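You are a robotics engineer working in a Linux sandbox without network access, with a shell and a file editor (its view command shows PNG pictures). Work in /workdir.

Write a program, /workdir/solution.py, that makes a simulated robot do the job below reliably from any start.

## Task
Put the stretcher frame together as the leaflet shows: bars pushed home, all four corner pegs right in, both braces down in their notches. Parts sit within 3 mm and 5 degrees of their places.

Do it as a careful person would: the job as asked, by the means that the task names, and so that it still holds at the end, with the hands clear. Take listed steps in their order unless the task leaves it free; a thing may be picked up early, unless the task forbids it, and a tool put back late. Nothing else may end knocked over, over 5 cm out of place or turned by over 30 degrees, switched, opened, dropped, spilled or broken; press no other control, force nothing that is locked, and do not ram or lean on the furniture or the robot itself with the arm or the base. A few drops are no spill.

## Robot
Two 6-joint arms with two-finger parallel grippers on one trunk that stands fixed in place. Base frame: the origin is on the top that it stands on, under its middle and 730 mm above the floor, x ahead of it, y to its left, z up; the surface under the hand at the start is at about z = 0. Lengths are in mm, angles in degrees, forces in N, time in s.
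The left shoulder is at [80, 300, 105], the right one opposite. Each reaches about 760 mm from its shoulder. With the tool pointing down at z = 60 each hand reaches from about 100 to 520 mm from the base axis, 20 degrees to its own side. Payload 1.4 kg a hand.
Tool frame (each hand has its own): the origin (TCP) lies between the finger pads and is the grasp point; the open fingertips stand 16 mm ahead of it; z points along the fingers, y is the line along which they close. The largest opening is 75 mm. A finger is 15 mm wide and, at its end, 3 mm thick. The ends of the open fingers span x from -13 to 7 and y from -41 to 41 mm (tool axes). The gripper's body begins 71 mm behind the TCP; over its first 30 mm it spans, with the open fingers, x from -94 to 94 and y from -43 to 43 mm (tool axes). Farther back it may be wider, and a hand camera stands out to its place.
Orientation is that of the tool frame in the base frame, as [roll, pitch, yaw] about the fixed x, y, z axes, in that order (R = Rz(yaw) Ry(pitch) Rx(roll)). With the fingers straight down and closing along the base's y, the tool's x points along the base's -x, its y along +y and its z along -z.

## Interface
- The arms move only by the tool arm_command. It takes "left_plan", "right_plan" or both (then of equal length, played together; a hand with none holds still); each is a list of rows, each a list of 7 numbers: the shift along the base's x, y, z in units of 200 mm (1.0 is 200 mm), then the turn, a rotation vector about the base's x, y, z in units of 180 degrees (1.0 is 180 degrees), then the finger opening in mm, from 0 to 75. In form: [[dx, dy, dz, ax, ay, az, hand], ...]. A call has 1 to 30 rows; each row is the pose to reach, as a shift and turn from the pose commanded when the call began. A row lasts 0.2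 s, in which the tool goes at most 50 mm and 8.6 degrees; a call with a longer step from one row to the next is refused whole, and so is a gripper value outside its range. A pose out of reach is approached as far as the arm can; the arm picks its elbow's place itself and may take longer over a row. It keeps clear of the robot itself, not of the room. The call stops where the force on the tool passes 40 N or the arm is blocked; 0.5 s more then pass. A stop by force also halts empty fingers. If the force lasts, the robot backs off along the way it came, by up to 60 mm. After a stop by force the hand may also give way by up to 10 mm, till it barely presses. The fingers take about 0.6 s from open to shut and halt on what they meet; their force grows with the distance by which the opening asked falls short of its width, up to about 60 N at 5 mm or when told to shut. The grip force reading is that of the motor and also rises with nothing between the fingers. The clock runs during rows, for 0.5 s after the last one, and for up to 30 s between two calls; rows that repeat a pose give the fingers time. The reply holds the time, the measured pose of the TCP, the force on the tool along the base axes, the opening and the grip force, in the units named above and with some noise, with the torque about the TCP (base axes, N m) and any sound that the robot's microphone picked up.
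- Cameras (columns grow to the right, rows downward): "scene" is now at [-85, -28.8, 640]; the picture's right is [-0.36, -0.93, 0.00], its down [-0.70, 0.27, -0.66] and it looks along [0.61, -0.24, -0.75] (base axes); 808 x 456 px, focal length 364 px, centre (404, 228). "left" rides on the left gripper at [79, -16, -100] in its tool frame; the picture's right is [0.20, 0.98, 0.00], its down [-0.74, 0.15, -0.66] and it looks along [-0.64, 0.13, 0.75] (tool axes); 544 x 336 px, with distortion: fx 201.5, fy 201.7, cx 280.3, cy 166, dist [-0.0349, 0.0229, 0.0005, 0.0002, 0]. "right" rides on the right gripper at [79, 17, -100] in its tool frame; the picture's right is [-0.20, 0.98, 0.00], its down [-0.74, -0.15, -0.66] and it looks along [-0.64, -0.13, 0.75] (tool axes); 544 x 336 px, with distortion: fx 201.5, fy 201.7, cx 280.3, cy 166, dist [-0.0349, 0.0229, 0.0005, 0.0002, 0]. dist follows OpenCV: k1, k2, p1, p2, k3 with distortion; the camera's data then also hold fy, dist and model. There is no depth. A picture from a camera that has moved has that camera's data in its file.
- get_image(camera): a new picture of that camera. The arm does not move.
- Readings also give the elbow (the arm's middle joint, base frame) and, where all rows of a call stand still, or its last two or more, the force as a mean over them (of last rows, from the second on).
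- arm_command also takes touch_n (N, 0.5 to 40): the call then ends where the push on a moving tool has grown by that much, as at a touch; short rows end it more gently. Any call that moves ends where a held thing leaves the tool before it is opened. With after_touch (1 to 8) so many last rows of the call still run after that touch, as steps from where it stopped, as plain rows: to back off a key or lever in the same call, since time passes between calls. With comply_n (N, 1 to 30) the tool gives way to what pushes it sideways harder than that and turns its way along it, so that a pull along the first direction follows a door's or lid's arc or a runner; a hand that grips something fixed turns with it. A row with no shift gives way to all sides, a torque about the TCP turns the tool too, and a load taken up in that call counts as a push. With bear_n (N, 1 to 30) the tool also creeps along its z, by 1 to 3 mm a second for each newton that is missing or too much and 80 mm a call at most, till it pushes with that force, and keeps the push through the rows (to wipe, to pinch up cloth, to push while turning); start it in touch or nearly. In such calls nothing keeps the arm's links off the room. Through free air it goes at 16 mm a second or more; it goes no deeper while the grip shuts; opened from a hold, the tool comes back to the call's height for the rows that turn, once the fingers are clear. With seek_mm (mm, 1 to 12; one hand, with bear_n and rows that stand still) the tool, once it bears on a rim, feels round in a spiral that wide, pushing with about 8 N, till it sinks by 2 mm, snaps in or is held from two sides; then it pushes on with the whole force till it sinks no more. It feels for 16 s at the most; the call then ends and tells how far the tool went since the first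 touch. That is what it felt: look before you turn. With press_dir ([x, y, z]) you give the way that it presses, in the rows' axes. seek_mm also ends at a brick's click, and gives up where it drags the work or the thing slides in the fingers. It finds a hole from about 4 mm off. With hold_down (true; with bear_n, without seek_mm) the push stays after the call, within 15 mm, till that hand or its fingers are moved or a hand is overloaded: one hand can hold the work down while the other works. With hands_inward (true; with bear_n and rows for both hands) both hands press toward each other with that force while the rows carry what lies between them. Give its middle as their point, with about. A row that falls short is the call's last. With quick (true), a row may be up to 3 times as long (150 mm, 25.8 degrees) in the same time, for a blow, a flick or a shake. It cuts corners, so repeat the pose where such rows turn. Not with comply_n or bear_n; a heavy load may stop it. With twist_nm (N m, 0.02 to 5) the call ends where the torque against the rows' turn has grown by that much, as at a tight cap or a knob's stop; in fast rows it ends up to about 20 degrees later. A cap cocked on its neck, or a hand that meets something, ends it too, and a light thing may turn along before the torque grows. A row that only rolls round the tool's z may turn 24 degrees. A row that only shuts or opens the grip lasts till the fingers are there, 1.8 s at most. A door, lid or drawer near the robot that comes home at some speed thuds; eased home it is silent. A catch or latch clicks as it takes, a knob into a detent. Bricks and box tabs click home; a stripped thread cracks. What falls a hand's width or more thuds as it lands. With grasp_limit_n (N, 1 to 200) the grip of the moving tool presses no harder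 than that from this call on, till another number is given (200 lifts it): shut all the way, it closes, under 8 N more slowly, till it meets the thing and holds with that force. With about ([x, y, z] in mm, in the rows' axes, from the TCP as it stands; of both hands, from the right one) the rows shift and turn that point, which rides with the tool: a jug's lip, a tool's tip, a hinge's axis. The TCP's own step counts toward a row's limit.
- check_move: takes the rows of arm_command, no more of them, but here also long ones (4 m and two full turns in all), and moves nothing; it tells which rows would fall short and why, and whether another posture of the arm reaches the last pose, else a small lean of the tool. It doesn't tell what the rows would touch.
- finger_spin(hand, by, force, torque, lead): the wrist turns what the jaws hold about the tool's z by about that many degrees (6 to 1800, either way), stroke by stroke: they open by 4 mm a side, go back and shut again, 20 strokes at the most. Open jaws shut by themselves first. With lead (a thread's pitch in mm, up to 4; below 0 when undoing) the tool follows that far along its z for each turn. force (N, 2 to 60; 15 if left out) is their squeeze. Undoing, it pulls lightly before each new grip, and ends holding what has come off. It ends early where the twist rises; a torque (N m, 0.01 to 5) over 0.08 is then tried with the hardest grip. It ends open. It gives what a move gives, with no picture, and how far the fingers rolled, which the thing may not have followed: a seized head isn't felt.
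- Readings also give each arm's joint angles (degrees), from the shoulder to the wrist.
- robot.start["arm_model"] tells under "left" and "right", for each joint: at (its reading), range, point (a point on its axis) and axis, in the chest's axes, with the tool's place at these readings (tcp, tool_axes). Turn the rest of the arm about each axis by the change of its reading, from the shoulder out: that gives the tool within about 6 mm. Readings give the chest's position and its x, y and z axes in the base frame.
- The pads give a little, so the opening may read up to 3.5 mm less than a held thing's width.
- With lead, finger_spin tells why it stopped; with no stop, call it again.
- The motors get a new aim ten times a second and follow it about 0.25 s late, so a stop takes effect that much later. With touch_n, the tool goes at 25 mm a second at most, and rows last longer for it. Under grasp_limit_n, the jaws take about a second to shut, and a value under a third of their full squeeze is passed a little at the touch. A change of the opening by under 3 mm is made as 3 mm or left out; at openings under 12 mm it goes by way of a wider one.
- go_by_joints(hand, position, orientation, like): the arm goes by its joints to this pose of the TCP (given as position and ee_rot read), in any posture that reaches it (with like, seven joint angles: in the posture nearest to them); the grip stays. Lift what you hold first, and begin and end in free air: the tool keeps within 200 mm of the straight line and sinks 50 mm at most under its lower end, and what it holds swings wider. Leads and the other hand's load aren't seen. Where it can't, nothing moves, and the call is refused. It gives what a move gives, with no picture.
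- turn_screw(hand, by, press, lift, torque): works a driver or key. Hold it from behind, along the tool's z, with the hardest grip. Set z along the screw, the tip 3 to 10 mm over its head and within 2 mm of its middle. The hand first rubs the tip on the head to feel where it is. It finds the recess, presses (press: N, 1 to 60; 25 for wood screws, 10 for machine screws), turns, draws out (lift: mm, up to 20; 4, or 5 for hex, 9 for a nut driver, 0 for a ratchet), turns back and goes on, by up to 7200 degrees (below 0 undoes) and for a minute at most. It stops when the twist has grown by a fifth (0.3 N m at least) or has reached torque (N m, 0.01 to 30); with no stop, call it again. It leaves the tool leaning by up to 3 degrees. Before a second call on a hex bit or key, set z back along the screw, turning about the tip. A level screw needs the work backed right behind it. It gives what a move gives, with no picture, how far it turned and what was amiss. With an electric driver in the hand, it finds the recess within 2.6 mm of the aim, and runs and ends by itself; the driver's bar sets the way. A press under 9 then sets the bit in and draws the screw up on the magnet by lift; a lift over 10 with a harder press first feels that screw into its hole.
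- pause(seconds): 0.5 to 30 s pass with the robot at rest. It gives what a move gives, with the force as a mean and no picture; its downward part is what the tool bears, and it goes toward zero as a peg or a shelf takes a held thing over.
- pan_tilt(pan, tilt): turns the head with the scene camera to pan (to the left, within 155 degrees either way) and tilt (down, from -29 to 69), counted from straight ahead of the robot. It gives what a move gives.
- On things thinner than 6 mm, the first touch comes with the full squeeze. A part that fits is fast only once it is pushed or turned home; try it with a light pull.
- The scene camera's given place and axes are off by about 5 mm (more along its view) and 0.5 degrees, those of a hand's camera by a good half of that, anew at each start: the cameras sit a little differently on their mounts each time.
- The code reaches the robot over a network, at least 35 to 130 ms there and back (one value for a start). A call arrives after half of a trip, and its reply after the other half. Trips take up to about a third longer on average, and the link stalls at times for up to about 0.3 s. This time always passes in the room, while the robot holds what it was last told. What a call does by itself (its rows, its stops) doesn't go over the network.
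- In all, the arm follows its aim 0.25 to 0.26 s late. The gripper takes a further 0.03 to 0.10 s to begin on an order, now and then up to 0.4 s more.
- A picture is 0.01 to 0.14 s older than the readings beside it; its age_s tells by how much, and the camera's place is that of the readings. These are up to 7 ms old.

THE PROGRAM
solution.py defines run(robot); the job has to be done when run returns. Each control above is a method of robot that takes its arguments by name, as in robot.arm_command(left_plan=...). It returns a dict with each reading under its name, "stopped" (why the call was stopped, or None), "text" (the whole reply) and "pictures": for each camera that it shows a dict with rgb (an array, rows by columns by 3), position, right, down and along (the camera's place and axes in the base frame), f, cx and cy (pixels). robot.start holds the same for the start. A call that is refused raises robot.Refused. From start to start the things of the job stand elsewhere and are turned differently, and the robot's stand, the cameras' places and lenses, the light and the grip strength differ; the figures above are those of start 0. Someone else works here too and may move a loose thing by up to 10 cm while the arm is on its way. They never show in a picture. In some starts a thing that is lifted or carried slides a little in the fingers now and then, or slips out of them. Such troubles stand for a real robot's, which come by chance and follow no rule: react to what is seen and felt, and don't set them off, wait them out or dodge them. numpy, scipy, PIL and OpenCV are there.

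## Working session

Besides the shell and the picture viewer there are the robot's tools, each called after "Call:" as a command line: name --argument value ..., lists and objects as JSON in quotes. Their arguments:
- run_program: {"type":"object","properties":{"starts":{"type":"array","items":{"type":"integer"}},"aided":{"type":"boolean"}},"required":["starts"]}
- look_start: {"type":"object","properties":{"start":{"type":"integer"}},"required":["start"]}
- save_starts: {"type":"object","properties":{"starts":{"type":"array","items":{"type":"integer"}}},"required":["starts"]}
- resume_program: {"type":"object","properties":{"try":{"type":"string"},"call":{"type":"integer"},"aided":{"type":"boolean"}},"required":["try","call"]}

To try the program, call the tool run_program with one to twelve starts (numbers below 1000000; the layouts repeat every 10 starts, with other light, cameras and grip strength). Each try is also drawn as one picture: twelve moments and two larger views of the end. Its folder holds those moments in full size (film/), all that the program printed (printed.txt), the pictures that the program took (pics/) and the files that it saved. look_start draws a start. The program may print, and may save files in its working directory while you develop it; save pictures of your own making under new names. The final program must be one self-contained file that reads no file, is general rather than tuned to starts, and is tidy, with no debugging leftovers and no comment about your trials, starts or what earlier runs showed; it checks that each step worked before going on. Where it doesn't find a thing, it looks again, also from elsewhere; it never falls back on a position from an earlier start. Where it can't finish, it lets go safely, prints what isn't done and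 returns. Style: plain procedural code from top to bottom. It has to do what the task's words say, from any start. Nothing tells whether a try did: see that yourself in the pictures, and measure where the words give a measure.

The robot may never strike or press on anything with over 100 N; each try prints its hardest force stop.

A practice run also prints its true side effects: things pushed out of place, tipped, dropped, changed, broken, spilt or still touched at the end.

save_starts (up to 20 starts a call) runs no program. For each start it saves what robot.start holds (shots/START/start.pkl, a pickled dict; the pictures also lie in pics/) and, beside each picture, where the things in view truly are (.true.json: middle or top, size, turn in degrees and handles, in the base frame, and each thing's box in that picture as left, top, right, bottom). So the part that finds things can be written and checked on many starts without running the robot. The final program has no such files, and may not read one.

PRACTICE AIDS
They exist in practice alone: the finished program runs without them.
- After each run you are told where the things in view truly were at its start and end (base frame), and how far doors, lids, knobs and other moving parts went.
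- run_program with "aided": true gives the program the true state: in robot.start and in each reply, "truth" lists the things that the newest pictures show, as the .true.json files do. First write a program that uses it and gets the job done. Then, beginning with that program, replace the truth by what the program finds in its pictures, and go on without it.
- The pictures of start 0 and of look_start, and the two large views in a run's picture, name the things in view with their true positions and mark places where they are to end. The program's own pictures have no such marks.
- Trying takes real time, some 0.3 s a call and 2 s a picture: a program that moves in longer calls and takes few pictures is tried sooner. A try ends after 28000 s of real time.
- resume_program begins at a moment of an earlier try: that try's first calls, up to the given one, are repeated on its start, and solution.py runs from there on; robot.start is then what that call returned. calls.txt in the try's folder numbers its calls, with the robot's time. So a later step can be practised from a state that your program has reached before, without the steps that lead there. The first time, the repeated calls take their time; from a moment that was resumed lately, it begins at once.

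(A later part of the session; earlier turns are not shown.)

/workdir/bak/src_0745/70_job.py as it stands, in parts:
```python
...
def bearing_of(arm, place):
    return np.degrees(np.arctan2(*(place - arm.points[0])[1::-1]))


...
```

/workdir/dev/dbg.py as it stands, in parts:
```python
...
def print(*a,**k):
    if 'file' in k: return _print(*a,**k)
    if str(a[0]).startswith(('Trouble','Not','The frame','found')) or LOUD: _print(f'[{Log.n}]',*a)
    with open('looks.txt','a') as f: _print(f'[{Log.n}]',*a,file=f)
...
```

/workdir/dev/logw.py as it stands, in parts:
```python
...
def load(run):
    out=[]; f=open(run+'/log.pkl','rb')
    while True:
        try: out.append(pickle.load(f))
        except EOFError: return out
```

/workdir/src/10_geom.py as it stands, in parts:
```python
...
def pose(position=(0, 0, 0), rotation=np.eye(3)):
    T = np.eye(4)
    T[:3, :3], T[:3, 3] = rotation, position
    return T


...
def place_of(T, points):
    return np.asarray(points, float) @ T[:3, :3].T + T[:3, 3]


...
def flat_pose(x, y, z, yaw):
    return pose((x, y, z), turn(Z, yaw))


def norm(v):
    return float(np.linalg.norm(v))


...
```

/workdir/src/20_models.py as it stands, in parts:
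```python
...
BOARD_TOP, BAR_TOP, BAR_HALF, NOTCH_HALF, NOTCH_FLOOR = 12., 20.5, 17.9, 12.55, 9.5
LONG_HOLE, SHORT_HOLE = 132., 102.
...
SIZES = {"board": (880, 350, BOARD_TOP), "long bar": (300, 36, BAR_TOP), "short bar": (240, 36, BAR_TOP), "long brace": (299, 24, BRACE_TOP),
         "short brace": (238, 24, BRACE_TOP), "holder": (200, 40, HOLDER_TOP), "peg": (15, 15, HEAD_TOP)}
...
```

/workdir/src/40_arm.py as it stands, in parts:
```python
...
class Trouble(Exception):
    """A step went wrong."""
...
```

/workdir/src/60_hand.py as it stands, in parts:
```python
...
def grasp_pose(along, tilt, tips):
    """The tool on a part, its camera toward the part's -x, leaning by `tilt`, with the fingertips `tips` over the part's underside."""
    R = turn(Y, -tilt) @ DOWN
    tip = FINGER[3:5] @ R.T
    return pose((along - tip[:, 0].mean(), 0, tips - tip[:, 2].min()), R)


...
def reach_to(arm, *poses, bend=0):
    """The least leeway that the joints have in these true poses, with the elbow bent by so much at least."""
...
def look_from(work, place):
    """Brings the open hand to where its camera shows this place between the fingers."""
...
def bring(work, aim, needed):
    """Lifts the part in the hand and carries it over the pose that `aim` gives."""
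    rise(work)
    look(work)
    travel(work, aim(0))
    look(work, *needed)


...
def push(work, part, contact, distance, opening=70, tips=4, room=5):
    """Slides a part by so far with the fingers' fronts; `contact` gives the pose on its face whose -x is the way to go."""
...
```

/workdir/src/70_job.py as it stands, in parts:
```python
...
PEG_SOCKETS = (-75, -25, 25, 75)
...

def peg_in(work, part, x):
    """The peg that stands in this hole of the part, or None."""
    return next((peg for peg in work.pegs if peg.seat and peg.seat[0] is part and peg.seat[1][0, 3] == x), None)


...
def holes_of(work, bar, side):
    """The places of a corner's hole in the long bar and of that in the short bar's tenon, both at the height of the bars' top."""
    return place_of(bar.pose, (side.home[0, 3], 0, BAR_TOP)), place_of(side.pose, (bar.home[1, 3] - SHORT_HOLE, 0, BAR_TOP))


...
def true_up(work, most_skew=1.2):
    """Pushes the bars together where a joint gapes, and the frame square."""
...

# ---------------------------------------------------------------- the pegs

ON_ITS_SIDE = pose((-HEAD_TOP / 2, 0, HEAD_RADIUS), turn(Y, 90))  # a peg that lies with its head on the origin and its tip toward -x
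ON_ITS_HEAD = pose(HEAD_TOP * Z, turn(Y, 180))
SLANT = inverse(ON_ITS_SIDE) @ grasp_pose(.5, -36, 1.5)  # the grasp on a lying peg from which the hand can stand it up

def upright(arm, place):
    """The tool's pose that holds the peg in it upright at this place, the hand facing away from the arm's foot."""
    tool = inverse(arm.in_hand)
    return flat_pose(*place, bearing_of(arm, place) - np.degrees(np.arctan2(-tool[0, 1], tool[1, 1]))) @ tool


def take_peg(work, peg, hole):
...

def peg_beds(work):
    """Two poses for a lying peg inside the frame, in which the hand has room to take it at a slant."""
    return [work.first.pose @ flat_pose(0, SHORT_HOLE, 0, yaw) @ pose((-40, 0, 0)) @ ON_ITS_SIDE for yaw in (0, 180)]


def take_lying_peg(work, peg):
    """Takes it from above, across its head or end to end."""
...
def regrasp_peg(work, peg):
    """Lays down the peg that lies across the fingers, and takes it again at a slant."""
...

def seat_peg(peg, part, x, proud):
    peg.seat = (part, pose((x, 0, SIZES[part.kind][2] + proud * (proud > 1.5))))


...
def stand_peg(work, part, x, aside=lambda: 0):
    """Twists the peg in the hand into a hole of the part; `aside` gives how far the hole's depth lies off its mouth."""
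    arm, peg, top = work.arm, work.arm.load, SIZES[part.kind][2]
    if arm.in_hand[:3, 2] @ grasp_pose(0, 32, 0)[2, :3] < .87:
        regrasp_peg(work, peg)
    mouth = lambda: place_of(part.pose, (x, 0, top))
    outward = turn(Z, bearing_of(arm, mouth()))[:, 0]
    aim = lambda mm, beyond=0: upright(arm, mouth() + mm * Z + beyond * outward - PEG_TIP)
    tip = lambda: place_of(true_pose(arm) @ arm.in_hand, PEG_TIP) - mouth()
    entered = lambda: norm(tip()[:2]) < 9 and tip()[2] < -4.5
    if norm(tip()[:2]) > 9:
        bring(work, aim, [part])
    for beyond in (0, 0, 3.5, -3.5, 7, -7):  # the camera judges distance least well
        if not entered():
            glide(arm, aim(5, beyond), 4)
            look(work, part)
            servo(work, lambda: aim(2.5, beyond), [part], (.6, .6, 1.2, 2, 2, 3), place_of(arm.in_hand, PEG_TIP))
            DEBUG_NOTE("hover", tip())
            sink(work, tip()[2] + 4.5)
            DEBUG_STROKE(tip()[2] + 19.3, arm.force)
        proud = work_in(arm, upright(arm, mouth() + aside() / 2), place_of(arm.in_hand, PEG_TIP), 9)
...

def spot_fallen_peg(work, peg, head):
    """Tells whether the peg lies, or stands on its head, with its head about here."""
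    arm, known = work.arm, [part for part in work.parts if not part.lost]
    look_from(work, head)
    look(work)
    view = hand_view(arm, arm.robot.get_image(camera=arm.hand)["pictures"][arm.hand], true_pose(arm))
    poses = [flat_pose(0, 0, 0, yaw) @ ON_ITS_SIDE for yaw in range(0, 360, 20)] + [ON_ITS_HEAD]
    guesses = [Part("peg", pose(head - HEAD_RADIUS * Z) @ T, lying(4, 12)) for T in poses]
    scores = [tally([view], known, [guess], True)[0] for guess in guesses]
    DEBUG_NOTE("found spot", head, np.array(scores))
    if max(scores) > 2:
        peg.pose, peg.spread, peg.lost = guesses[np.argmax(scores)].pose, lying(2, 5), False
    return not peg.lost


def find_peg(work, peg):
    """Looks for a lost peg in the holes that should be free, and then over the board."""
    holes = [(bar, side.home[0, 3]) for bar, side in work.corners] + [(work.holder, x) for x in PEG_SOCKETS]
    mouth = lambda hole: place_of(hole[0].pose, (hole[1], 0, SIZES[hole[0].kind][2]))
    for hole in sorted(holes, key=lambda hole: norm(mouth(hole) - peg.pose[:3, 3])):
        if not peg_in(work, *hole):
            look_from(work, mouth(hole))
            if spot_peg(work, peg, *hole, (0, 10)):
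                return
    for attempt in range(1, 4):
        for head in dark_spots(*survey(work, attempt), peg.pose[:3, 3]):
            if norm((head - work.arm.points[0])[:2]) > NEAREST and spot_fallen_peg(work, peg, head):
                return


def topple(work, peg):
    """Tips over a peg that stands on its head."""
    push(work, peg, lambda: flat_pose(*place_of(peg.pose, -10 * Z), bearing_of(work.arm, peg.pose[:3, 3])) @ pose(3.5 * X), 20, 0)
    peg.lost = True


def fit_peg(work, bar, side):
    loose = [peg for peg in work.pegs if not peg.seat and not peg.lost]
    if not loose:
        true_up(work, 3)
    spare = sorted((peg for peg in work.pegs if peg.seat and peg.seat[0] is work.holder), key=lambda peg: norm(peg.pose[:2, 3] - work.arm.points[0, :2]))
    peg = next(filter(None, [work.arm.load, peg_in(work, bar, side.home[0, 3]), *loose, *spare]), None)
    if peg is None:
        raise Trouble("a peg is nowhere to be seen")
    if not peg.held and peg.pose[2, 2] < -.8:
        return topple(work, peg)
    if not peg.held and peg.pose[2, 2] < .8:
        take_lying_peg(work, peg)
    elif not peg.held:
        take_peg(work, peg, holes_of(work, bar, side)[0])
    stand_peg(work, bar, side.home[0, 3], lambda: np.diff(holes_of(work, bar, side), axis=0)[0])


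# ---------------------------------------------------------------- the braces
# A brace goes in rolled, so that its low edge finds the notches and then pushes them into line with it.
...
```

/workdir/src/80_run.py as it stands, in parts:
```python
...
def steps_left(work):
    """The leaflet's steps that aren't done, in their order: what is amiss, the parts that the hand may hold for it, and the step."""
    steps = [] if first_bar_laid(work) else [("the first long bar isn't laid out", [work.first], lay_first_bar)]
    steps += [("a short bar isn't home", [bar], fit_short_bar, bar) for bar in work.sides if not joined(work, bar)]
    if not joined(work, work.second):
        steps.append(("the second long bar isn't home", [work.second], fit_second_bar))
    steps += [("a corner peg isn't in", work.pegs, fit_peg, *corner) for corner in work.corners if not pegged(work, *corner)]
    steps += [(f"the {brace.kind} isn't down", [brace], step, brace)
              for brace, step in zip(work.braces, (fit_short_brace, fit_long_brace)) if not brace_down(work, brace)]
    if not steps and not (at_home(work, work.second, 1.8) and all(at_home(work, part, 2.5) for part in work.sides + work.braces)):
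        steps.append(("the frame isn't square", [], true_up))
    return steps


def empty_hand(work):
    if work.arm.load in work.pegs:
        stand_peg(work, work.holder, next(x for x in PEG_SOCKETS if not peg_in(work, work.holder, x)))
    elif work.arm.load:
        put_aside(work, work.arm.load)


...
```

```bash
cd /workdir && awk '!seen[$1]++ || !/look/' runs/045_start64/looks.txt | cut -c1-170 | sed -n '1,52p'; python3 - <<'E'
import pickle,numpy as np
f=open('/workdir/runs/045_start64/log.pkl','rb'); L=[]
while True:
    try: L.append(pickle.load(f))
    except EOFError: break
for i,(n,kw,r) in enumerate(L):
    if (500<i+481<531 or 610<i+481<642 or i+481>785) and n=='arm_command': print(i+481,r['right_position'],r['right_ee_rot'],r['right_ft_force'],r['right_moment'],r['right_opening'],r['right_joint angles'],[l[-90:] for l in r['text'].split('\n') if 'reach' in l])
E
```

```text
[481] STEP a corner peg isn't in
  [483] look [ 0.4  0.2  0.1  0.2 -0.1  0. ] B:181/1.0 S0:82/0.6 lb:180/1.0 h:97/1.0 p0:41/0.9 p3:27/0.9
  [488] look [ 0.7  0.   0.1  0.1 -0.1 -0. ] B:154/1.0 S0:99/0.7 lb:176/1.0 h:81/1.0 p0:41/0.9 p3:30/0.8
  [490] look [-0.9 -0.4  0.5 -0.1  0.2 -0.1] B:147/1.0 S0:103/0.7 lb:170/0.9 h:75/1.0 p0:43/0.9 p3:30/0.9
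  [495] look [ 0.1 -0.1 -0.3 -0.   0.1 -0. ] B:143/1.0 S0:111/0.7 lb:159/0.9 h:69/1.0 p0:47/0.8 p3:31/0.8
  [497] look [ 0.  -0.3  0.  -0.1  0.1  0. ] B:144/1.0 S0:111/0.7 lb:179/0.9 h:67/1.0 p0:29/0.8 p3:31/0.9
  [499] look [ 0.6  0.1  0.4  0.1 -0.2  0.1] B:183/1.0 S0:83/0.6 lb:204/1.0 h:93/1.0 p0:29/0.9 p3:26/0.9
  [501] look [-0.7 -1.9 -0.  -0.4  0.8  0.1] bd:57/1.0 B:210/1.0 A:210/1.0 S0:52/1.0 S1:26/1.0 p0:29/0.9
  [503] look [0.1 0.8 0.3 0.2 0.  0. ] B:223/1.0 A:161/1.0 S0:60/1.0 S1:18/1.0 p0:28/1.0
  [505] look [-0.1 -0.6  0.  -0.1 -0.  -0.1] B:220/1.0 A:141/1.0 S0:70/1.0 p0:28/0.9
  [510] look [ 0.4  0.1 -0.   0.1 -0.1 -0.1] bd:54/1.0 B:187/1.0 A:210/1.0 S0:51/1.0 S1:46/1.0 p0:40/0.9
  [512] look [ 1.  -1.7  0.2 -0.2 -0.3  0. ] bd:70/1.0 B:172/1.0 A:154/1.0 S0:125/1.0 p0:31/0.8
  [516] look [-0.4  0.2  0.1 -0.1 -0.1 -0.1] bd:70/1.0 B:289/1.0 A:188/1.0 S0:158/1.0 p0:39/0.9
  [518] look [-0.6 -0.7 -0.3 -0.3  0.1  0. ] bd:74/1.0 B:295/1.0 A:218/1.0 S0:147/1.0 p0:47/0.9
  [521] look [-0.2 -0.   0.  -0.1 -0.1  0.1] bd:78/1.0 B:288/1.0 A:226/1.0 S0:143/1.0 p0:47/0.8
  [524] look [ 0.7 -0.1  0.7  0.2 -0.1 -0.1] bd:77/1.0 B:291/1.0 A:237/1.0 S0:151/1.0 p0:47/0.9
  [527] look [-0.2  0.  -0.3  0.   0.1  0. ] bd:77/1.0 B:287/1.0 A:236/1.0 S0:152/1.0 p0:47/0.9
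  [530] look [ 0.1  0.3  0.  -0.  -0.   0.1] bd:76/1.0 B:288/1.0 A:239/1.0 S0:152/1.0 p0:47/0.9
[530] Trouble: the hand doesn't get to where it should
  [534] look [-0.6  0.8 -0.4  0.   0.1  0. ] bd:76/1.0 B:122/1.0 S1:94/1.0 sb:83/0.9 p2:34/0.4
  [536] look [-1.2  0.  -0.5  0.1  0.1  0.1] bd:95/1.0 B:178/1.0 A:78/1.0 S0:122/1.0 S1:95/0.9 sb:121/1.0 p0:28/0.9 p2:22/1.0
  [538] look [-0.2 -0.2  0.3  0.1 -0.3  0. ] B:127/1.0 A:110/1.0 S0:98/1.0 lb:187/1.0 S1:158/1.0 sb:36/1.0 h:61/1.0 p0:29/0.8 p2:28/0.9 p3:17/0.9
  [540] look [-0.6  0.4  0.   0.1 -0.2 -0.1] bd:79/1.0 B:132/1.0 S0:119/0.8 lb:125/1.0 h:38/0.9 p0:61/0.9 p1:40/0.9 p3:12/1.0
[540] STEP a corner peg isn't in
  [542] look [-0.4  0.3 -0.2 -0.1  0.   0.1] bd:57/1.0 B:183/1.0 A:195/1.0 S0:43/1.0 S1:55/1.0 p0:42/0.9
  [547] look [-0.5  0.6 -0.2  0.1  0.   0. ] B:206/1.0 A:132/1.0 S0:60/1.0 S1:29/1.0 p0:39/0.9
  [549] look [ 0.1 -0.3  0.3 -0.  -0.1 -0. ] B:211/1.0 A:131/1.0 S0:56/1.0 S1:26/1.0 p0:45/0.9
  [556] look [ 0.3 -0.1 -0.4 -0.1 -0.  -0. ] B:210/1.0 A:132/1.0 S0:59/1.0 S1:17/1.0 p0:49/0.9
  [562] look [-0.5  0.4  0.2  0.1  0.1  0. ] B:209/1.0 A:128/1.0 S0:66/1.0 S1:17/1.0 p0:45/0.9
  [568] look [ 0.4 -0.2 -0.3  0.  -0.1 -0. ] B:210/1.0 A:130/1.0 S0:66/1.0 S1:16/1.0 p0:46/0.9
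  [574] look [ 0.  -0.5  0.1 -0.2  0.  -0. ] B:211/1.0 A:141/1.0 S0:60/1.0 S1:16/1.0 p0:49/0.9
  [576] look [-0.   0.2 -0.   0.1 -0.   0. ] B:223/1.0 A:152/1.0 S0:59/1.0 p0:29/0.9
  [578] look [ 0.2 -0.1  0.  -0.  -0.1  0. ] bd:60/1.0 B:209/1.0 A:213/1.0 S0:47/1.0 S1:24/1.0 p0:29/0.9
  [580] look [-0.4 -0.  -0.3  0.   0.1 -0.1] bd:59/1.0 B:204/1.0 A:205/1.0 S0:35/1.0 S1:25/0.9 p0:29/1.0
  [585] look [-0.3 -0.2  0.1 -0.   0.  -0. ] bd:19/1.0 B:226/1.0 A:166/1.0 S0:44/1.0 S1:20/1.0 p0:27/1.0
  [592] look [-0.   0.3  0.1  0.1  0.  -0. ] B:219/1.0 A:142/1.0 S0:62/1.0 p0:28/0.9
  [595] look [-0.1  0.1 -0.3  0.1  0.   0. ] B:216/1.0 A:143/1.0 S0:60/1.0 p0:26/0.9
  [601] look [-0.  -0.6 -0.1 -0.1 -0.1  0.1] B:216/1.0 A:146/1.0 S0:55/1.0 p0:26/0.9
  [606] look [ 0.3  0.   0.1  0.  -0.1 -0. ] bd:58/1.0 B:183/1.0 A:201/1.0 S0:37/1.0 S1:50/1.0 p0:41/1.0
  [608] look [ 0.1 -0.2 -0.1  0.1 -0.   0. ] bd:69/1.0 B:178/1.0 A:146/1.0 S0:113/1.0 p0:31/0.8
  [610] look [-0.1  0.1  0.1  0.1  0.   0. ] bd:70/1.0 B:296/1.0 A:197/1.0 S0:147/1.0 p0:42/0.8
  [612] look [ 0.2  0.1  0.  -0.  -0.  -0. ] bd:76/1.0 B:301/1.0 A:223/1.0 S0:148/1.0 p0:47/0.9
  [616] look [ 0.2 -1.   0.2  0.  -0.1 -0.2] bd:75/1.0 B:300/1.0 A:232/1.0 S0:147/1.0 p0:48/0.9
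  [621] look [-0.4  0.2 -0.1 -0.2 -0.   0.2] bd:81/1.0 B:290/1.0 A:246/1.0 S0:150/0.9 p0:48/0.9
  [626] look [ 0.3 -0.4  0.7  0.2 -0.  -0.3] bd:77/1.0 B:293/1.0 A:235/1.0 S0:144/1.0 p0:59/0.9
  [629] look [-0.5  0.6 -0.5 -0.2  0.1  0.2] bd:77/1.0 B:288/1.0 A:230/1.0 S0:154/1.0 p0:47/0.9
[629] Trouble: the hand doesn't get to where it should
  [633] look [-0.8  0.7  0.   0.1 -0.1  0.2] bd:75/1.0 B:122/1.0 S1:91/1.0 sb:82/0.9 p2:38/0.3
  [635] look [-0.7  0.3 -0.4  0.1  0.   0. ] bd:95/1.0 B:175/1.0 A:79/1.0 S0:124/1.0 S1:91/1.0 sb:121/1.0 p0:29/0.9 p2:19/0.9
  [637] look [-0.1  0.1  0.3  0.  -0.2  0.2] B:131/1.0 A:110/1.0 S0:98/1.0 lb:189/1.0 S1:157/1.0 sb:32/1.0 h:65/1.0 p0:29/0.8 p2:26/0.9 p3:15/1.0
  [639] look [-0.4 -0.2 -0.4  0.  -0.1 -0.1] bd:80/1.0 B:137/1.0 S0:119/0.8 lb:128/0.9 h:38/0.9 p0:61/0.9 p1:39/0.9 p3:13/1.0
[639] STEP a corner peg isn't in
502 [352.5, -264.4, 50.3] [179.9, 2.1, 90.1] [0.7, -0.4, 4.1] [-0.06, 0.1, 0.09] 13.4 [-0.4, 6.9, 0.0, 114.2, 58.9, 92.1, 89.4] []
504 [352.7, -264.3, 29.4] [179.5, 2.8, 90.3] [0.8, -2.1, 3.6] [0.08, 0.13, 0.06] 13.4 [-0.1, 8.1, 0.0, 117.7, 53.7, 92.8, 89.6] []
506 [353.0, -264.5, 26.5] [179.6, 2.8, 90.3] [-0.1, -1.8, 5.1] [0.08, 0.15, 0.07] 13.4 [-0.1, 8.5, 0.0, 118.0, 53.1, 92.8, 89.7] []
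507 [353.0, -264.6, 26.9] [179.5, 2.7, 90.2] [-0.5, -0.6, 0.5] [-0.01, 0.01, -0.01] 13.4 [-0.2, 8.4, 0.0, 118.0, 53.1, 92.7, 89.6] []
508 [354.4, -264.6, 27.1] [179.3, 2.6, 90.2] [0.1, -0.7, -0.2] [0.02, -0.04, 0.02] 31.4 [-0.2, 8.4, 0.0, 118.0, 52.9, 92.6, 89.6] []
509 [354.5, -264.4, 74.7] [179.2, 2.6, 90.0] [-1.0, -0.6, -3.6] [0.0, -0.1, 0.1] 31.4 [-0.1, 5.3, 0.0, 110.2, 63.8, 92.6, 89.8] []
511 [352.0, -276.3, 70.9] [-180.0, -34.5, 90.4] [-3.1, 3.3, -0.1] [-0.14, 0.0, -0.08] 36.4 [-20.0, 17.3, 0.0, 110.3, 65.9, 57.9, 65.6] []
513 [348.5, -275.2, 39.2] [180.0, -34.8, 90.5] [1.3, 0.8, 3.4] [-0.09, 0.14, 0.03] 36.4 [-20.1, 20.0, 0.0, 114.9, 58.8, 57.7, 65.4] []
514 [349.1, -274.4, 38.6] [-179.3, -35.4, 89.5] [-0.6, 0.4, 2.3] [-0.08, 0.08, 0.08] 36.4 [-20.2, 20.4, 0.0, 114.9, 58.8, 57.2, 66.0] []
515 [349.5, -273.6, 39.6] [-179.8, -35.9, 90.0] [-0.1, 1.7, 2.3] [-0.09, 0.14, -0.06] 36.4 [-20.2, 20.4, 0.0, 115.0, 58.8, 56.6, 65.5] []
517 [348.8, -273.3, 32.7] [-179.3, -35.4, 90.5] [-0.7, -1.4, 4.8] [-0.16, 0.0, -0.11] 36.4 [-19.9, 21.5, 0.0, 115.0, 58.2, 57.4, 65.1] []
519 [352.2, -274.9, 30.3] [179.5, -34.8, 91.0] [-2.2, -1.3, 8.1] [-0.54, -0.17, -0.15] 36.3 [-19.9, 21.6, 0.0, 115.0, 56.8, 57.6, 65.3] []
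520 [353.4, -275.5, 29.4] [179.3, -34.7, 91.2] [-4.1, -0.9, 12.0] [-1.14, -0.25, -0.19] 36.3 [-19.9, 21.7, 0.0, 115.0, 56.4, 57.6, 65.3] []
522 [354.0, -274.8, 30.5] [178.9, -35.1, 91.2] [-0.1, -1.1, 7.9] [-0.66, -0.12, -0.08] 36.3 [-19.9, 21.7, 0.0, 115.0, 56.3, 57.1, 65.4] []
523 [353.6, -273.7, 30.8] [179.2, -35.7, 91.0] [-4.5, -0.6, 10.8] [-1.33, -0.43, -0.2] 36.3 [-19.9, 21.8, 0.0, 115.0, 56.6, 56.6, 65.3] []
525 [354.8, -274.0, 30.8] [178.7, -35.6, 91.2] [-0.6, -1.7, 10.1] [-0.76, -0.17, -0.07] 36.4 [-20.0, 21.8, 0.0, 115.0, 56.3, 56.6, 65.3] []
526 [354.8, -274.3, 30.0] [178.7, -35.4, 91.3] [-1.1, -1.7, 12.3] [-1.03, -0.24, -0.12] 36.4 [-19.9, 21.9, 0.0, 115.1, 56.1, 56.7, 65.3] []
528 [355.0, -274.1, 30.5] [178.6, -35.6, 91.3] [-0.6, 0.2, 10.4] [-1.05, -0.3, -0.05] 36.5 [-19.9, 21.8, 0.0, 115.0, 56.1, 56.6, 65.3] []
529 [353.8, -273.6, 30.2] [179.1, -35.5, 91.1] [-2.9, -0.2, 11.2] [-1.19, -0.45, -0.05] 36.5 [-19.8, 21.9, 0.0, 115.0, 56.4, 56.8, 65.3] []
611 [346.9, -275.4, 31.7] [-179.7, -35.0, 90.2] [0.5, -0.2, 2.4] [-0.04, 0.17, -0.01] 36.3 [-20.3, 20.8, 0.0, 115.9, 57.4, 57.7, 65.3] []
613 [350.0, -277.2, 29.2] [178.9, -34.7, 91.0] [0.7, -0.6, 7.1] [-0.47, 0.01, -0.15] 36.2 [-20.5, 20.9, 0.0, 116.1, 55.9, 57.6, 65.1] []
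614 [349.3, -276.1, 30.0] [178.5, -35.6, 91.5] [-2.5, -0.5, 9.3] [-0.89, -0.36, -0.19] 36.2 [-20.6, 21.2, 0.0, 116.2, 56.1, 56.7, 64.3] []
615 [349.0, -275.1, 30.5] [179.3, -35.9, 91.1] [-5.0, -1.1, 12.5] [-1.28, -0.51, -0.08] 36.3 [-20.5, 21.7, 0.0, 115.7, 56.9, 56.6, 64.3] []
617 [351.9, -276.3, 29.4] [178.3, -35.3, 91.8] [-0.5, -3.6, 8.2] [-0.79, -0.32, -0.12] 36.3 [-20.4, 21.5, 0.0, 115.7, 56.0, 56.9, 64.4] []
618 [351.7, -275.3, 27.7] [178.8, -34.3, 91.8] [3.1, -6.0, 10.8] [-1.0, -0.38, -0.06] 36.3 [-19.8, 21.4, 0.0, 115.7, 55.8, 57.9, 65.1] []
619 [350.6, -274.2, 26.4] [178.0, -34.0, 92.2] [3.3, -4.8, 12.1] [-1.14, -0.42, 0.05] 36.4 [-19.7, 20.7, 0.0, 116.7, 54.6, 57.9, 65.2] []
620 [350.2, -273.7, 26.1] [178.1, -34.0, 92.3] [0.8, -3.8, 13.5] [-1.29, -0.64, 0.04] 36.3 [-19.6, 20.7, 0.0, 116.8, 54.6, 58.0, 65.2] []
622 [354.2, -278.2, 27.8] [179.2, -33.8, 90.4] [-5.2, 3.5, 2.7] [-0.39, -0.31, 0.04] 36.3 [-20.1, 21.4, 0.0, 115.4, 55.7, 58.3, 66.1] []
623 [351.4, -275.0, 31.5] [179.3, -36.1, 91.2] [-5.1, 2.7, 7.2] [-0.74, -0.29, -0.1] 36.3 [-20.4, 22.0, 0.0, 115.0, 57.2, 56.5, 64.3] []
624 [354.8, -276.7, 29.0] [177.9, -35.6, 92.0] [2.0, -2.5, 11.0] [-0.84, -0.32, -0.01] 36.3 [-20.4, 22.0, 0.0, 115.2, 55.7, 56.5, 64.4] []
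625 [353.0, -276.7, 28.3] [178.2, -35.7, 91.6] [4.2, -2.9, 12.7] [-1.35, -0.46, 0.03] 36.4 [-20.6, 21.9, 0.0, 115.5, 55.8, 56.5, 64.4] []
627 [353.3, -275.4, 29.0] [178.1, -35.8, 91.9] [-0.5, -2.2, 10.6] [-1.06, -0.52, -0.07] 36.3 [-20.4, 21.9, 0.0, 115.5, 55.8, 56.4, 64.4] []
628 [351.5, -272.9, 28.2] [178.7, -35.3, 92.2] [1.1, -5.5, 11.9] [-1.22, -0.63, -0.06] 36.3 [-19.7, 21.8, 0.0, 115.5, 56.1, 57.1, 64.5] []
630 [349.8, -275.3, 64.8] [-179.2, -32.4, 91.1] [-0.4, -1.7, -4.0] [0.03, -0.17, 0.06] 36.3 [-19.0, 17.3, 0.0, 110.7, 65.2, 60.1, 66.1] []
632 [304.4, -515.9, 133.9] [-177.9, 0.0, 138.2] [-3.8, 4.2, -2.8] [0.11, -0.03, -0.06] 36.3 [-40.5, 22.0, 0.0, 76.1, 81.8, 92.1, 1.2] []
634 [319.7, -359.8, 132.5] [-178.9, -0.6, 165.3] [5.8, -3.4, 2.5] [-0.01, 0.08, 0.07] 36.3 [-12.6, 8.9, 0.0, 93.4, 78.3, 91.1, 2.1] []
636 [321.1, -221.6, 133.1] [-178.0, -0.6, -163.8] [-6.6, -2.4, -3.4] [0.08, -0.02, -0.05] 36.3 [17.7, 10.3, 0.0, 91.7, 78.7, 92.0, 1.5] []
638 [302.9, -69.2, 134.0] [-179.0, -0.3, -137.3] [-6.2, -7.0, -4.0] [0.0, -0.1, -0.08] 36.3 [43.8, 24.5, 0.0, 72.7, 83.1, 91.0, 1.1] []
640 [348.1, -269.4, 72.3] [-180.0, 2.3, 90.1] [5.9, 1.9, 1.4] [0.01, 0.12, 0.1] 36.3 [-1.3, 4.7, 0.0, 111.4, 63.9, 92.3, 88.7] []
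789 [350.4, -332.1, 31.0] [-179.1, -38.0, -89.9] [1.1, 0.1, 5.7] [0.02, 0.16, 0.05] 13.2 [20.0, 21.5, 0.0, 117.1, 55.4, 125.7, -65.9] []
791 [348.5, -328.4, 75.3] [-179.6, -36.1, -90.1] [0.3, -0.7, -4.3] [-0.03, -0.1, 0.07] 13.2 [20.1, 16.1, 0.0, 111.8, 65.8, 123.8, -65.8] []
793 [349.1, -328.3, 81.0] [-179.5, -36.1, -90.1] [0.7, -0.5, -4.6] [-0.07, -0.08, 0.1] 13.2 [20.1, 15.7, 0.0, 110.8, 67.1, 123.8, -65.8] []
794 [256.4, -202.0, 94.8] [-170.1, 41.7, -133.8] [2.0, -0.8, 4.1] [-0.04, 0.11, 0.07] 13.2 [27.0, -44.2, 0.0, 146.5, 35.2, 87.0, -14.2] ["can: row 15 (row 15: the arm would meet the robot's body; short by 6.0 mm and 3.0 degrees)"]
797 [255.6, -202.2, 96.6] [-170.2, 41.9, -134.0] [1.3, 0.1, -0.8] [-0.02, -0.02, 0.12] 13.2 [27.0, -44.5, 0.0, 146.2, 35.6, 87.0, -14.0] [" can: row 1 (row 1: the arm would meet the robot's body; short by 10.0 mm and 5.0 degrees)"]
800 [255.3, -202.4, 96.6] [-170.4, 41.7, -134.2] [0.9, -2.0, -1.9] [0.06, -0.08, 0.08] 13.2 [27.1, -44.5, 0.0, 146.1, 35.9, 87.0, -13.9] [" can: row 1 (row 1: the arm would meet the robot's body; short by 10.0 mm and 5.0 degrees)"]
```

```bash
cd /workdir && python3 - <<'E'
p='src/70_job.py'; s=open(p).read()
s=s.replace('''    if arm.in_hand[:3, 2] @ grasp_pose(0, 32, 0)[2, :3] < .87:
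        regrasp_peg(work, peg)
    mouth = lambda: place_of(part.pose, (x, 0, top))''','''    mouth = lambda: mouth_of(part, x)''')
s=s.replace("arm, peg, top = work.arm, work.arm.load, SIZES[part.kind][2]","arm, peg = work.arm, work.arm.load")
s=s.replace('''    mouth = lambda hole: place_of(hole[0].pose, (hole[1], 0, SIZES[hole[0].kind][2]))
    for hole in sorted(holes, key=lambda hole: norm(mouth(hole) - peg.pose[:3, 3])):
        if not peg_in(work, *hole):
            look_from(work, mouth(hole))''','''    for hole in sorted(holes, key=lambda hole: norm(mouth_of(*hole) - peg.pose[:3, 3])):
        if not peg_in(work, *hole):
            look_from(work, mouth_of(*hole))''')
s=s.replace('''def peg_in(work''','''def mouth_of(part, x):
    return place_of(part.pose, (x, 0, SIZES[part.kind][2]))


def peg_in(work''')
s=s.replace("return place_of(bar.pose, (side.home[0, 3], 0, BAR_TOP)), place_of(side.pose, (bar.home[1, 3] - SHORT_HOLE, 0, BAR_TOP))","return mouth_of(bar, side.home[0, 3]), mouth_of(side, bar.home[1, 3] - SHORT_HOLE)")
s=s.replace('''    if norm(tip()[:2]) > 9:
        bring(work, aim, [part])
''','''    bring(work, aim, [part])
''')
# move the fallen-peg helpers into their own section
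a=s.index('def peg_beds'); b=s.index('def seat_peg'); beds=s[a:b]; s=s[:a]+s[b:]
a=s.index('ON_ITS_SIDE = '); b=s.index('def upright'); consts=s[a:b]; s=s[:a]+s[b:]
a=s.index('def spot_fallen_peg'); b=s.index('def topple'); finds=s[a:b]
c=s.index('# ---------------------------------------------------------------- the braces')
s=s[:a]+'''def fit_peg(work, bar, side):
    true_up(work, 3)
    spare = [peg for peg in work.pegs if peg.seat and peg.seat[0] is work.holder]
    peg = peg_in(work, bar, side.home[0, 3]) or min(spare, key=lambda peg: norm(peg.pose[:3, 3] - work.arm.points[0]), default=None)
    if peg is None:
        raise Trouble("a peg is nowhere to be seen")
    take_peg(work, peg, holes_of(work, bar, side)[0])
    stand_peg(work, bar, side.home[0, 3], lambda: np.diff(holes_of(work, bar, side), axis=0)[0])


# ---------------------------------------------------------------- a peg that has fallen

'''+consts+finds+beds+'''def put_peg_back(work):
    """Stands the peg that is in the hand in the holder."""
    arm = work.arm
    if arm.in_hand[:3, 2] @ grasp_pose(0, 32, 0)[2, :3] < .87:
        regrasp_peg(work, arm.load)
    free = [x for x in PEG_SOCKETS if not peg_in(work, work.holder, x)]
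    stand_peg(work, work.holder, max(free, key=lambda x: reach_to(arm, upright(arm, mouth_of(work.holder, x)), bend=36)))


def retrieve_peg(work, peg):
    """Brings a fallen peg back to the holder; one that stands on its head is tipped over first."""
    if peg.pose[2, 2] < -.8:
        push(work, peg, lambda: flat_pose(*place_of(peg.pose, -10 * Z), bearing_of(work.arm, peg.pose[:3, 3])) @ pose(3.5 * X), 20, 0)
        peg.lost = True
        find_peg(work, peg)
    if peg.lost or abs(peg.pose[2, 2]) > .8:
        raise Trouble("a peg that has fallen can't be taken as it is")
    take_lying_peg(work, peg)
    put_peg_back(work)


'''+s[c:]
s=s.replace("# ---------------------------------------------------------------- the pegs\n\n\n","# ---------------------------------------------------------------- the pegs\n\n")
open(p,'w').write(s)
p='src/80_run.py'; s=open(p).read()
s=s.replace('''    steps += [("a corner peg isn't in", work.pegs, fit_peg''','''    steps += [("a peg has fallen", [], retrieve_peg, peg) for peg in work.pegs if not (peg.seat or peg.lost or peg.held)]
    steps += [("a corner peg isn't in", [], fit_peg''')
s=s.replace("        stand_peg(work, work.holder, next(x for x in PEG_SOCKETS if not peg_in(work, work.holder, x)))","        put_peg_back(work)")
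open(p,'w').write(s)
E
sed -n '/- the pegs/,/- the braces/p' src/70_job.py; ls runs/045_start64/*.pkl
```

```text
# ---------------------------------------------------------------- the pegs

def upright(arm, place):
    """The tool's pose that holds the peg in it upright at this place, the hand facing away from the arm's foot."""
    tool = inverse(arm.in_hand)
    return flat_pose(*place, bearing_of(arm, place) - np.degrees(np.arctan2(-tool[0, 1], tool[1, 1]))) @ tool


def take_peg(work, peg, hole):
    arm = work.arm
    for bend in ELBOW_BENDS:
        for tilt in range(15, 47, 3):
            at = lambda place: flat_pose(*place, bearing_of(arm, place)) @ grasp_pose(2, tilt, 2)
            if can_carry(arm, at(peg.pose[:3, 3]), at(hole), 36, bend):
                DEBUG_NOTE("peg tilt", tilt, bend)
                return pick_up(work, peg, inverse(peg.pose) @ at(peg.pose[:3, 3]))
    raise Trouble("a peg is out of reach")


def seat_peg(peg, part, x, proud):
    peg.seat = (part, pose((x, 0, SIZES[part.kind][2] + proud * (proud > 1.5))))


def proudness(arm, peg, part, x):
    """How far the peg's head stands off the part, by where the line of sight through it passes the hole's axis."""
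    eye, head = place_of(inverse(part.pose), [(true_pose(arm) @ arm.mount)[:3, 3], place_of(peg.pose, HEAD_TOP / 2 * Z)])
    ray = head - eye
    return eye[2] + ray[2] * ((x, 0) - eye[:2]) @ ray[:2] / norm(ray[:2]) ** 2 - SIZES[part.kind][2] - HEAD_TOP / 2


def spot_peg(work, peg, part, x, guesses):
    """Tells whether the peg shows in this hole of the part, about as proud as one of the guesses."""
    last = peg.pose
    for proud in guesses:
        seat_peg(peg, part, x, proud)
        with suppress(Trouble):
            look(work, peg)
            DEBUG_NOTE("proud", round(proudness(work.arm, peg, part, x), 1), peg.seen)
            seat_peg(peg, part, x, proudness(work.arm, peg, part, x))
            return True
    peg.pose, peg.seat, peg.lost = last, None, True
    return False


def stand_peg(work, part, x, aside=lambda: 0):
    """Twists the peg in the hand into a hole of the part; `aside` gives how far the hole's depth lies off its mouth."""
    arm, peg = work.arm, work.arm.load
    mouth = lambda: mouth_of(part, x)
    outward = turn(Z, bearing_of(arm, mouth()))[:, 0]
    aim = lambda mm, beyond=0: upright(arm, mouth() + mm * Z + beyond * outward - PEG_TIP)
    tip = lambda: place_of(true_pose(arm) @ arm.in_hand, PEG_TIP) - mouth()
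    entered = lambda: norm(tip()[:2]) < 9 and tip()[2] < -4.5
    bring(work, aim, [part])
    for beyond in (0, 0, 3.5, -3.5, 7, -7):  # the camera judges distance least well
        if not entered():
            glide(arm, aim(5, beyond), 4)
            look(work, part)
            servo(work, lambda: aim(2.5, beyond), [part], (.6, .6, 1.2, 2, 2, 3), place_of(arm.in_hand, PEG_TIP))
            DEBUG_NOTE("hover", tip())
            sink(work, tip()[2] + 4.5)
            DEBUG_STROKE(tip()[2] + 19.3, arm.force)
        proud = work_in(arm, upright(arm, mouth() + aside() / 2), place_of(arm.in_hand, PEG_TIP), 9)
        DEBUG_NOTE("peg")
        if proud > 8:
            look(work, part)
        if entered():
            break
    else:
        raise Trouble("a peg doesn't find its hole")
    let_go(work)
    seat_peg(peg, part, x, proud)
    unsettle(work.bars, 1, .4)
    rise(work)
    if not spot_peg(work, peg, part, x, (proud, 0, 10)):
        raise Trouble("a peg doesn't stand in its hole")


def fit_peg(work, bar, side):
    true_up(work, 3)
    spare = [peg for peg in work.pegs if peg.seat and peg.seat[0] is work.holder]
    peg = peg_in(work, bar, side.home[0, 3]) or min(spare, key=lambda peg: norm(peg.pose[:3, 3] - work.arm.points[0]), default=None)
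    if peg is None:
        raise Trouble("a peg is nowhere to be seen")
    take_peg(work, peg, holes_of(work, bar, side)[0])
    stand_peg(work, bar, side.home[0, 3], lambda: np.diff(holes_of(work, bar, side), axis=0)[0])


# ---------------------------------------------------------------- a peg that has fallen

ON_ITS_SIDE = pose((-HEAD_TOP / 2, 0, HEAD_RADIUS), turn(Y, 90))  # a peg that lies with its head on the origin and its tip toward -x
ON_ITS_HEAD = pose(HEAD_TOP * Z, turn(Y, 180))
SLANT = inverse(ON_ITS_SIDE) @ grasp_pose(.5, -36, 1.5)  # the grasp on a lying peg from which the hand can stand it up


def spot_fallen_peg(work, peg, head):
    """Tells whether the peg lies, or stands on its head, with its head about here."""
    arm, known = work.arm, [part for part in work.parts if not part.lost]
    look_from(work, head)
    look(work)
    view = hand_view(arm, arm.robot.get_image(camera=arm.hand)["pictures"][arm.hand], true_pose(arm))
    poses = [flat_pose(0, 0, 0, yaw) @ ON_ITS_SIDE for yaw in range(0, 360, 20)] + [ON_ITS_HEAD]
    guesses = [Part("peg", pose(head - HEAD_RADIUS * Z) @ T, lying(4, 12)) for T in poses]
    scores = [tally([view], known, [guess], True)[0] for guess in guesses]
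    DEBUG_NOTE("found spot", head, np.array(scores))
    if max(scores) > 2:
        peg.pose, peg.spread, peg.lost = guesses[np.argmax(scores)].pose, lying(2, 5), False
    return not peg.lost


def find_peg(work, peg):
    """Looks for a lost peg in the holes that should be free, and then over the board."""
    holes = [(bar, side.home[0, 3]) for bar, side in work.corners] + [(work.holder, x) for x in PEG_SOCKETS]
    for hole in sorted(holes, key=lambda hole: norm(mouth_of(*hole) - peg.pose[:3, 3])):
        if not peg_in(work, *hole):
            look_from(work, mouth_of(*hole))
            if spot_peg(work, peg, *hole, (0, 10)):
                return
    for attempt in range(1, 4):
        for head in dark_spots(*survey(work, attempt), peg.pose[:3, 3]):
            if norm((head - work.arm.points[0])[:2]) > NEAREST and spot_fallen_peg(work, peg, head):
                return


def peg_beds(work):
    """Two poses for a lying peg inside the frame, in which the hand has room to take it at a slant."""
    return [work.first.pose @ flat_pose(0, SHORT_HOLE, 0, yaw) @ pose((-40, 0, 0)) @ ON_ITS_SIDE for yaw in (0, 180)]


def take_lying_peg(work, peg):
    """Takes it from above, across its head or end to end."""
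    for tilt in range(0, 41, 10):
        for middle, yaw in ((0, 0), (0, 180), (PEG_TIP[2] / 2, 90), (PEG_TIP[2] / 2, -90)):
            grasp = inverse(ON_ITS_SIDE) @ flat_pose(middle, 0, 0, yaw) @ grasp_pose(0, tilt, 1.5)
            reached = reach_to(work.arm, peg.pose @ grasp, lifted(peg.pose @ grasp, 25)) > 3
            if reached and fingers_fit(work, peg, peg.pose, grasp) and max(reach_to(work.arm, bed @ grasp) for bed in peg_beds(work)) > 3:
                return pick_up(work, peg, grasp)
    raise Trouble("the hand can't get at a peg that has fallen")


def regrasp_peg(work, peg):
    """Lays down the peg that lies across the fingers, and takes it again at a slant."""
    bed = max(peg_beds(work), key=lambda bed: reach_to(work.arm, bed @ inverse(work.arm.in_hand), bed @ SLANT))
    lower(work, lambda: bed, [])
    peg.spread = lying(3, 8)
    rise(work)
    look(work, peg)
    pick_up(work, peg, SLANT)


def put_peg_back(work):
    """Stands the peg that is in the hand in the holder."""
    arm = work.arm
    if arm.in_hand[:3, 2] @ grasp_pose(0, 32, 0)[2, :3] < .87:
        regrasp_peg(work, arm.load)
    free = [x for x in PEG_SOCKETS if not peg_in(work, work.holder, x)]
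    stand_peg(work, work.holder, max(free, key=lambda x: reach_to(arm, upright(arm, mouth_of(work.holder, x)), bend=36)))


def retrieve_peg(work, peg):
    """Brings a fallen peg back to the holder; one that stands on its head is tipped over first."""
    if peg.pose[2, 2] < -.8:
        push(work, peg, lambda: flat_pose(*place_of(peg.pose, -10 * Z), bearing_of(work.arm, peg.pose[:3, 3])) @ pose(3.5 * X), 20, 0)
        peg.lost = True
        find_peg(work, peg)
    if peg.lost or abs(peg.pose[2, 2]) > .8:
        raise Trouble("a peg that has fallen can't be taken as it is")
    take_lying_peg(work, peg)
    put_peg_back(work)


# ---------------------------------------------------------------- the braces
runs/045_start64/ck_481.pkl
runs/045_start64/ck_540.pkl
runs/045_start64/ck_639.pkl
runs/045_start64/ck_728.pkl
runs/045_start64/ck_795.pkl
runs/045_start64/ck_798.pkl
runs/045_start64/log.pkl
runs/045_start64/looks.pkl
```

```bash
cd /workdir && ./mkr e15 045_start64 728
```

```text
(no output)
```

Call:
resume_program --try "045_start64" --call 728

```text
start 64: the program ran to its end; ended at 2651 s after 862 calls; force stops 0; side effects: none; picture: runs/046_start64/film.png
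truly, at the start (base frame, mm): long stretcher bar middle [250.0, -305.0, 23.0], turned 90.0 degrees; long stretcher bar middle [375.0, -680.0, 23.0], turned -179.0 degrees; short stretcher bar middle [385.0, -530.0, 23.0], turned 88.0 degrees; short stretcher bar middle [365.0, -80.0, 23.0], turned 92.0 degrees; short cross brace middle [375.0, -605.0, 18.0], turned 180.0 degrees; long cross brace middle [375.0, -5.0, 18.0], turned 180.0 degrees; corner peg middle [460.0, 80.0, 32.0], turned 90.0 degrees; corner peg middle [410.0, 80.0, 32.0], turned 90.0 degrees; corner peg middle [360.0, 80.0, 32.0], turned 90.0 degrees; corner peg middle [310.0, 80.0, 32.0], turned 90.0 degrees; work board middle [375.0, -305.0, 6.0], turned 90.0 degrees; peg holder middle [385.0, 80.0, 24.0], turned 90.0 degrees
truly, at the end (base frame, mm): long stretcher bar middle [246.0, -303.0, 23.0], turned 90.0 degrees; long stretcher bar middle [451.0, -305.0, 23.0], turned 90.0 degrees; short stretcher bar middle [348.0, -436.0, 23.0], turned 90.0 degrees; short stretcher bar middle [349.0, -172.0, 23.0], turned 90.0 degrees; short cross brace middle [375.0, -605.0, 18.0], turned -180.0 degrees; long cross brace middle [375.0, -7.0, 18.0], turned 180.0 degrees; corner peg middle [247.0, -171.0, 30.0], turned -108.0 degrees; corner peg middle [451.0, -172.0, 30.0], turned 176.0 degrees; corner peg middle [246.0, -435.0, 30.0], turned 8.0 degrees; peg holder middle [411.0, 99.0, 24.0], turned 87.0 degrees; work board middle [375.0, -305.0, 6.0], turned 90.0 degrees
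[1038] hover [ 0.5 -0.1  3.4]
[1041] peg 19.6(4) 19.8(1) 19.9(1)
[1055] hover [2.7 2.3 3.5]
[1058] peg 19.6(5) 19.6(0) 19.5(0)
[1072] hover [-2.4 -3.   3.2]
[1077] peg 14.8(5) 6.5(-1) 1.2(-2) 1.2(-2) 1.0(-0)
[1081] proud 0.3 16.0
[1168] hover [0.6 0.3 2. ]
[1171] peg 20.1(4) 20.1(1) 20.2(1)
[1183] hover [ 0.3 -0.1  3.4]
[1186] peg 19.8(5) 20.2(0) 20.2(-0)
[1197] hover [2.8 2.9 2.9]
[1200] peg 20.4(4) 20.2(0) 20.2(0)
[1209] hover [-1.7 -2.7  2.3]
[1215] peg 17.3(4) 10.9(-1) 5.2(-1) 0.7(-0) 0.8(-2) 0.8(0)
[1219] proud -0.3 16.15
[1241] Trouble: the peg isn't where it was
[1279] found spot [393.9   8.9  19.3] [ -5.7  -5.1  -3.8  -4.3   1.4   0.2  -2.6  -4.2  -1.8   6.1   3.5  -9.   -8.3  -8.4  -6.9 -12.  -11.9 -12.9  -6.9]
[1341] hover [0.5 0.1 2.8]
[1344] peg 20.0(4) 20.3(0) 20.4(1)
[1358] hover [ 0.1 -0.4  1.7]
[1365] peg 18.8(5) 14.0(0) 8.1(-1) 2.1(-1) 0.9(-1) 1.0(0) 0.5(-0)
[1369] proud -0.9 16.0
[1373] frame A [ 246.7 -312.8  -90.6] S0 [0.65, 1.72, 0.37] S1 [2.58, -0.15, 0.59] B [-1.3, 1.67, 0.68]
[1373] gaps [1.  1.1 1.2 0.4] [ 0.7 -0.5  2.6  0.7] -1.3
[1388] frame A [ 246.8 -311.4  -90.5] S0 [0.59, 0.1, 0.07] S1 [2.94, -0.29, -0.08] B [0.54, 1.53, 0.58]
[1388] gaps [-0.   0.8  0.2 -0.1] [ 0.6 -0.4  3.  -0.1] 0.5
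[1409] frame A [ 246.7 -311.8  -90.4] S0 [-0.1, 0.4, -0.1] S1 [0.16, -0.56, 0.08] B [0.73, -0.53, 0.08]
[1409] gaps [ 0.6  0.9  0.7 -0.3] [-0.1 -0.6  0.2 -0.5] 0.7
[1409] peg tilt 15 48
[1434] hover [0.3 0.  3.3]
[1438] peg 16.3(2) 10.2(2) 4.4(3) -0.7(5)
[1442] proud 0.5 33.0
[1446] frame A [ 246.5 -312.1  -90.3] S0 [0.4, 0.49, -0.11] S1 [0.25, -0.7, -0.06] B [0.6, 0.27, -0.14]
[1446] gaps [0.7 0.9 0.6 0.2] [ 0.4  0.2  0.3 -0.3] 0.6
[1446] peg tilt 21 48
[1471] hover [0.  0.  2.1]
[1475] peg 14.4(3) 8.3(2) 2.6(2) -0.2(4)
[1479] proud 0.4 25.0
[1483] frame A [ 246.2 -311.4  -90.4] S0 [0.33, 0.14, -0.05] S1 [-0.04, -0.83, -0.12] B [0.8, 0.67, -0.01]
[1483] gaps [0.2 0.9 0.6 0.2] [ 0.3  0.4 -0.   0.7] 0.8
[1483] peg tilt 27 48
[1504] hover [-0.1 -0.4  3.2]
[1508] peg 15.5(4) 10.0(1) 4.1(1) -0.9(1)
[1512] proud 0.1 28.0
[1516] frame A [ 245.6 -311.6  -90.2] S0 [0.31, -0.63, -0.7] S1 [-0.2, -1.43, -0.6] B [2.02, 0.42, -0.01]
[1516] gaps [0.6 0.1 0.4 0.5] [ 0.3  0.2 -0.2  0.6] 2.0
[1516] peg tilt 36 48
[1570] hover [-0.3  0.   2.5]
[1575] peg 15.6(4) 11.1(1) 6.3(-0) 0.9(1) -1.2(0)
[1579] proud 0.2 33.0
[1589] found lb [376.1 -14.3  -0.4] -> [375.  -14.2  -0.5] 12.0 [173.  174.8]
[1589] left ["the short brace isn't down", "the long brace isn't down"]
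```

```bash
cd /workdir && cp -r src bak/src_1500 && ./mk e4
```

```text
(no output)
```

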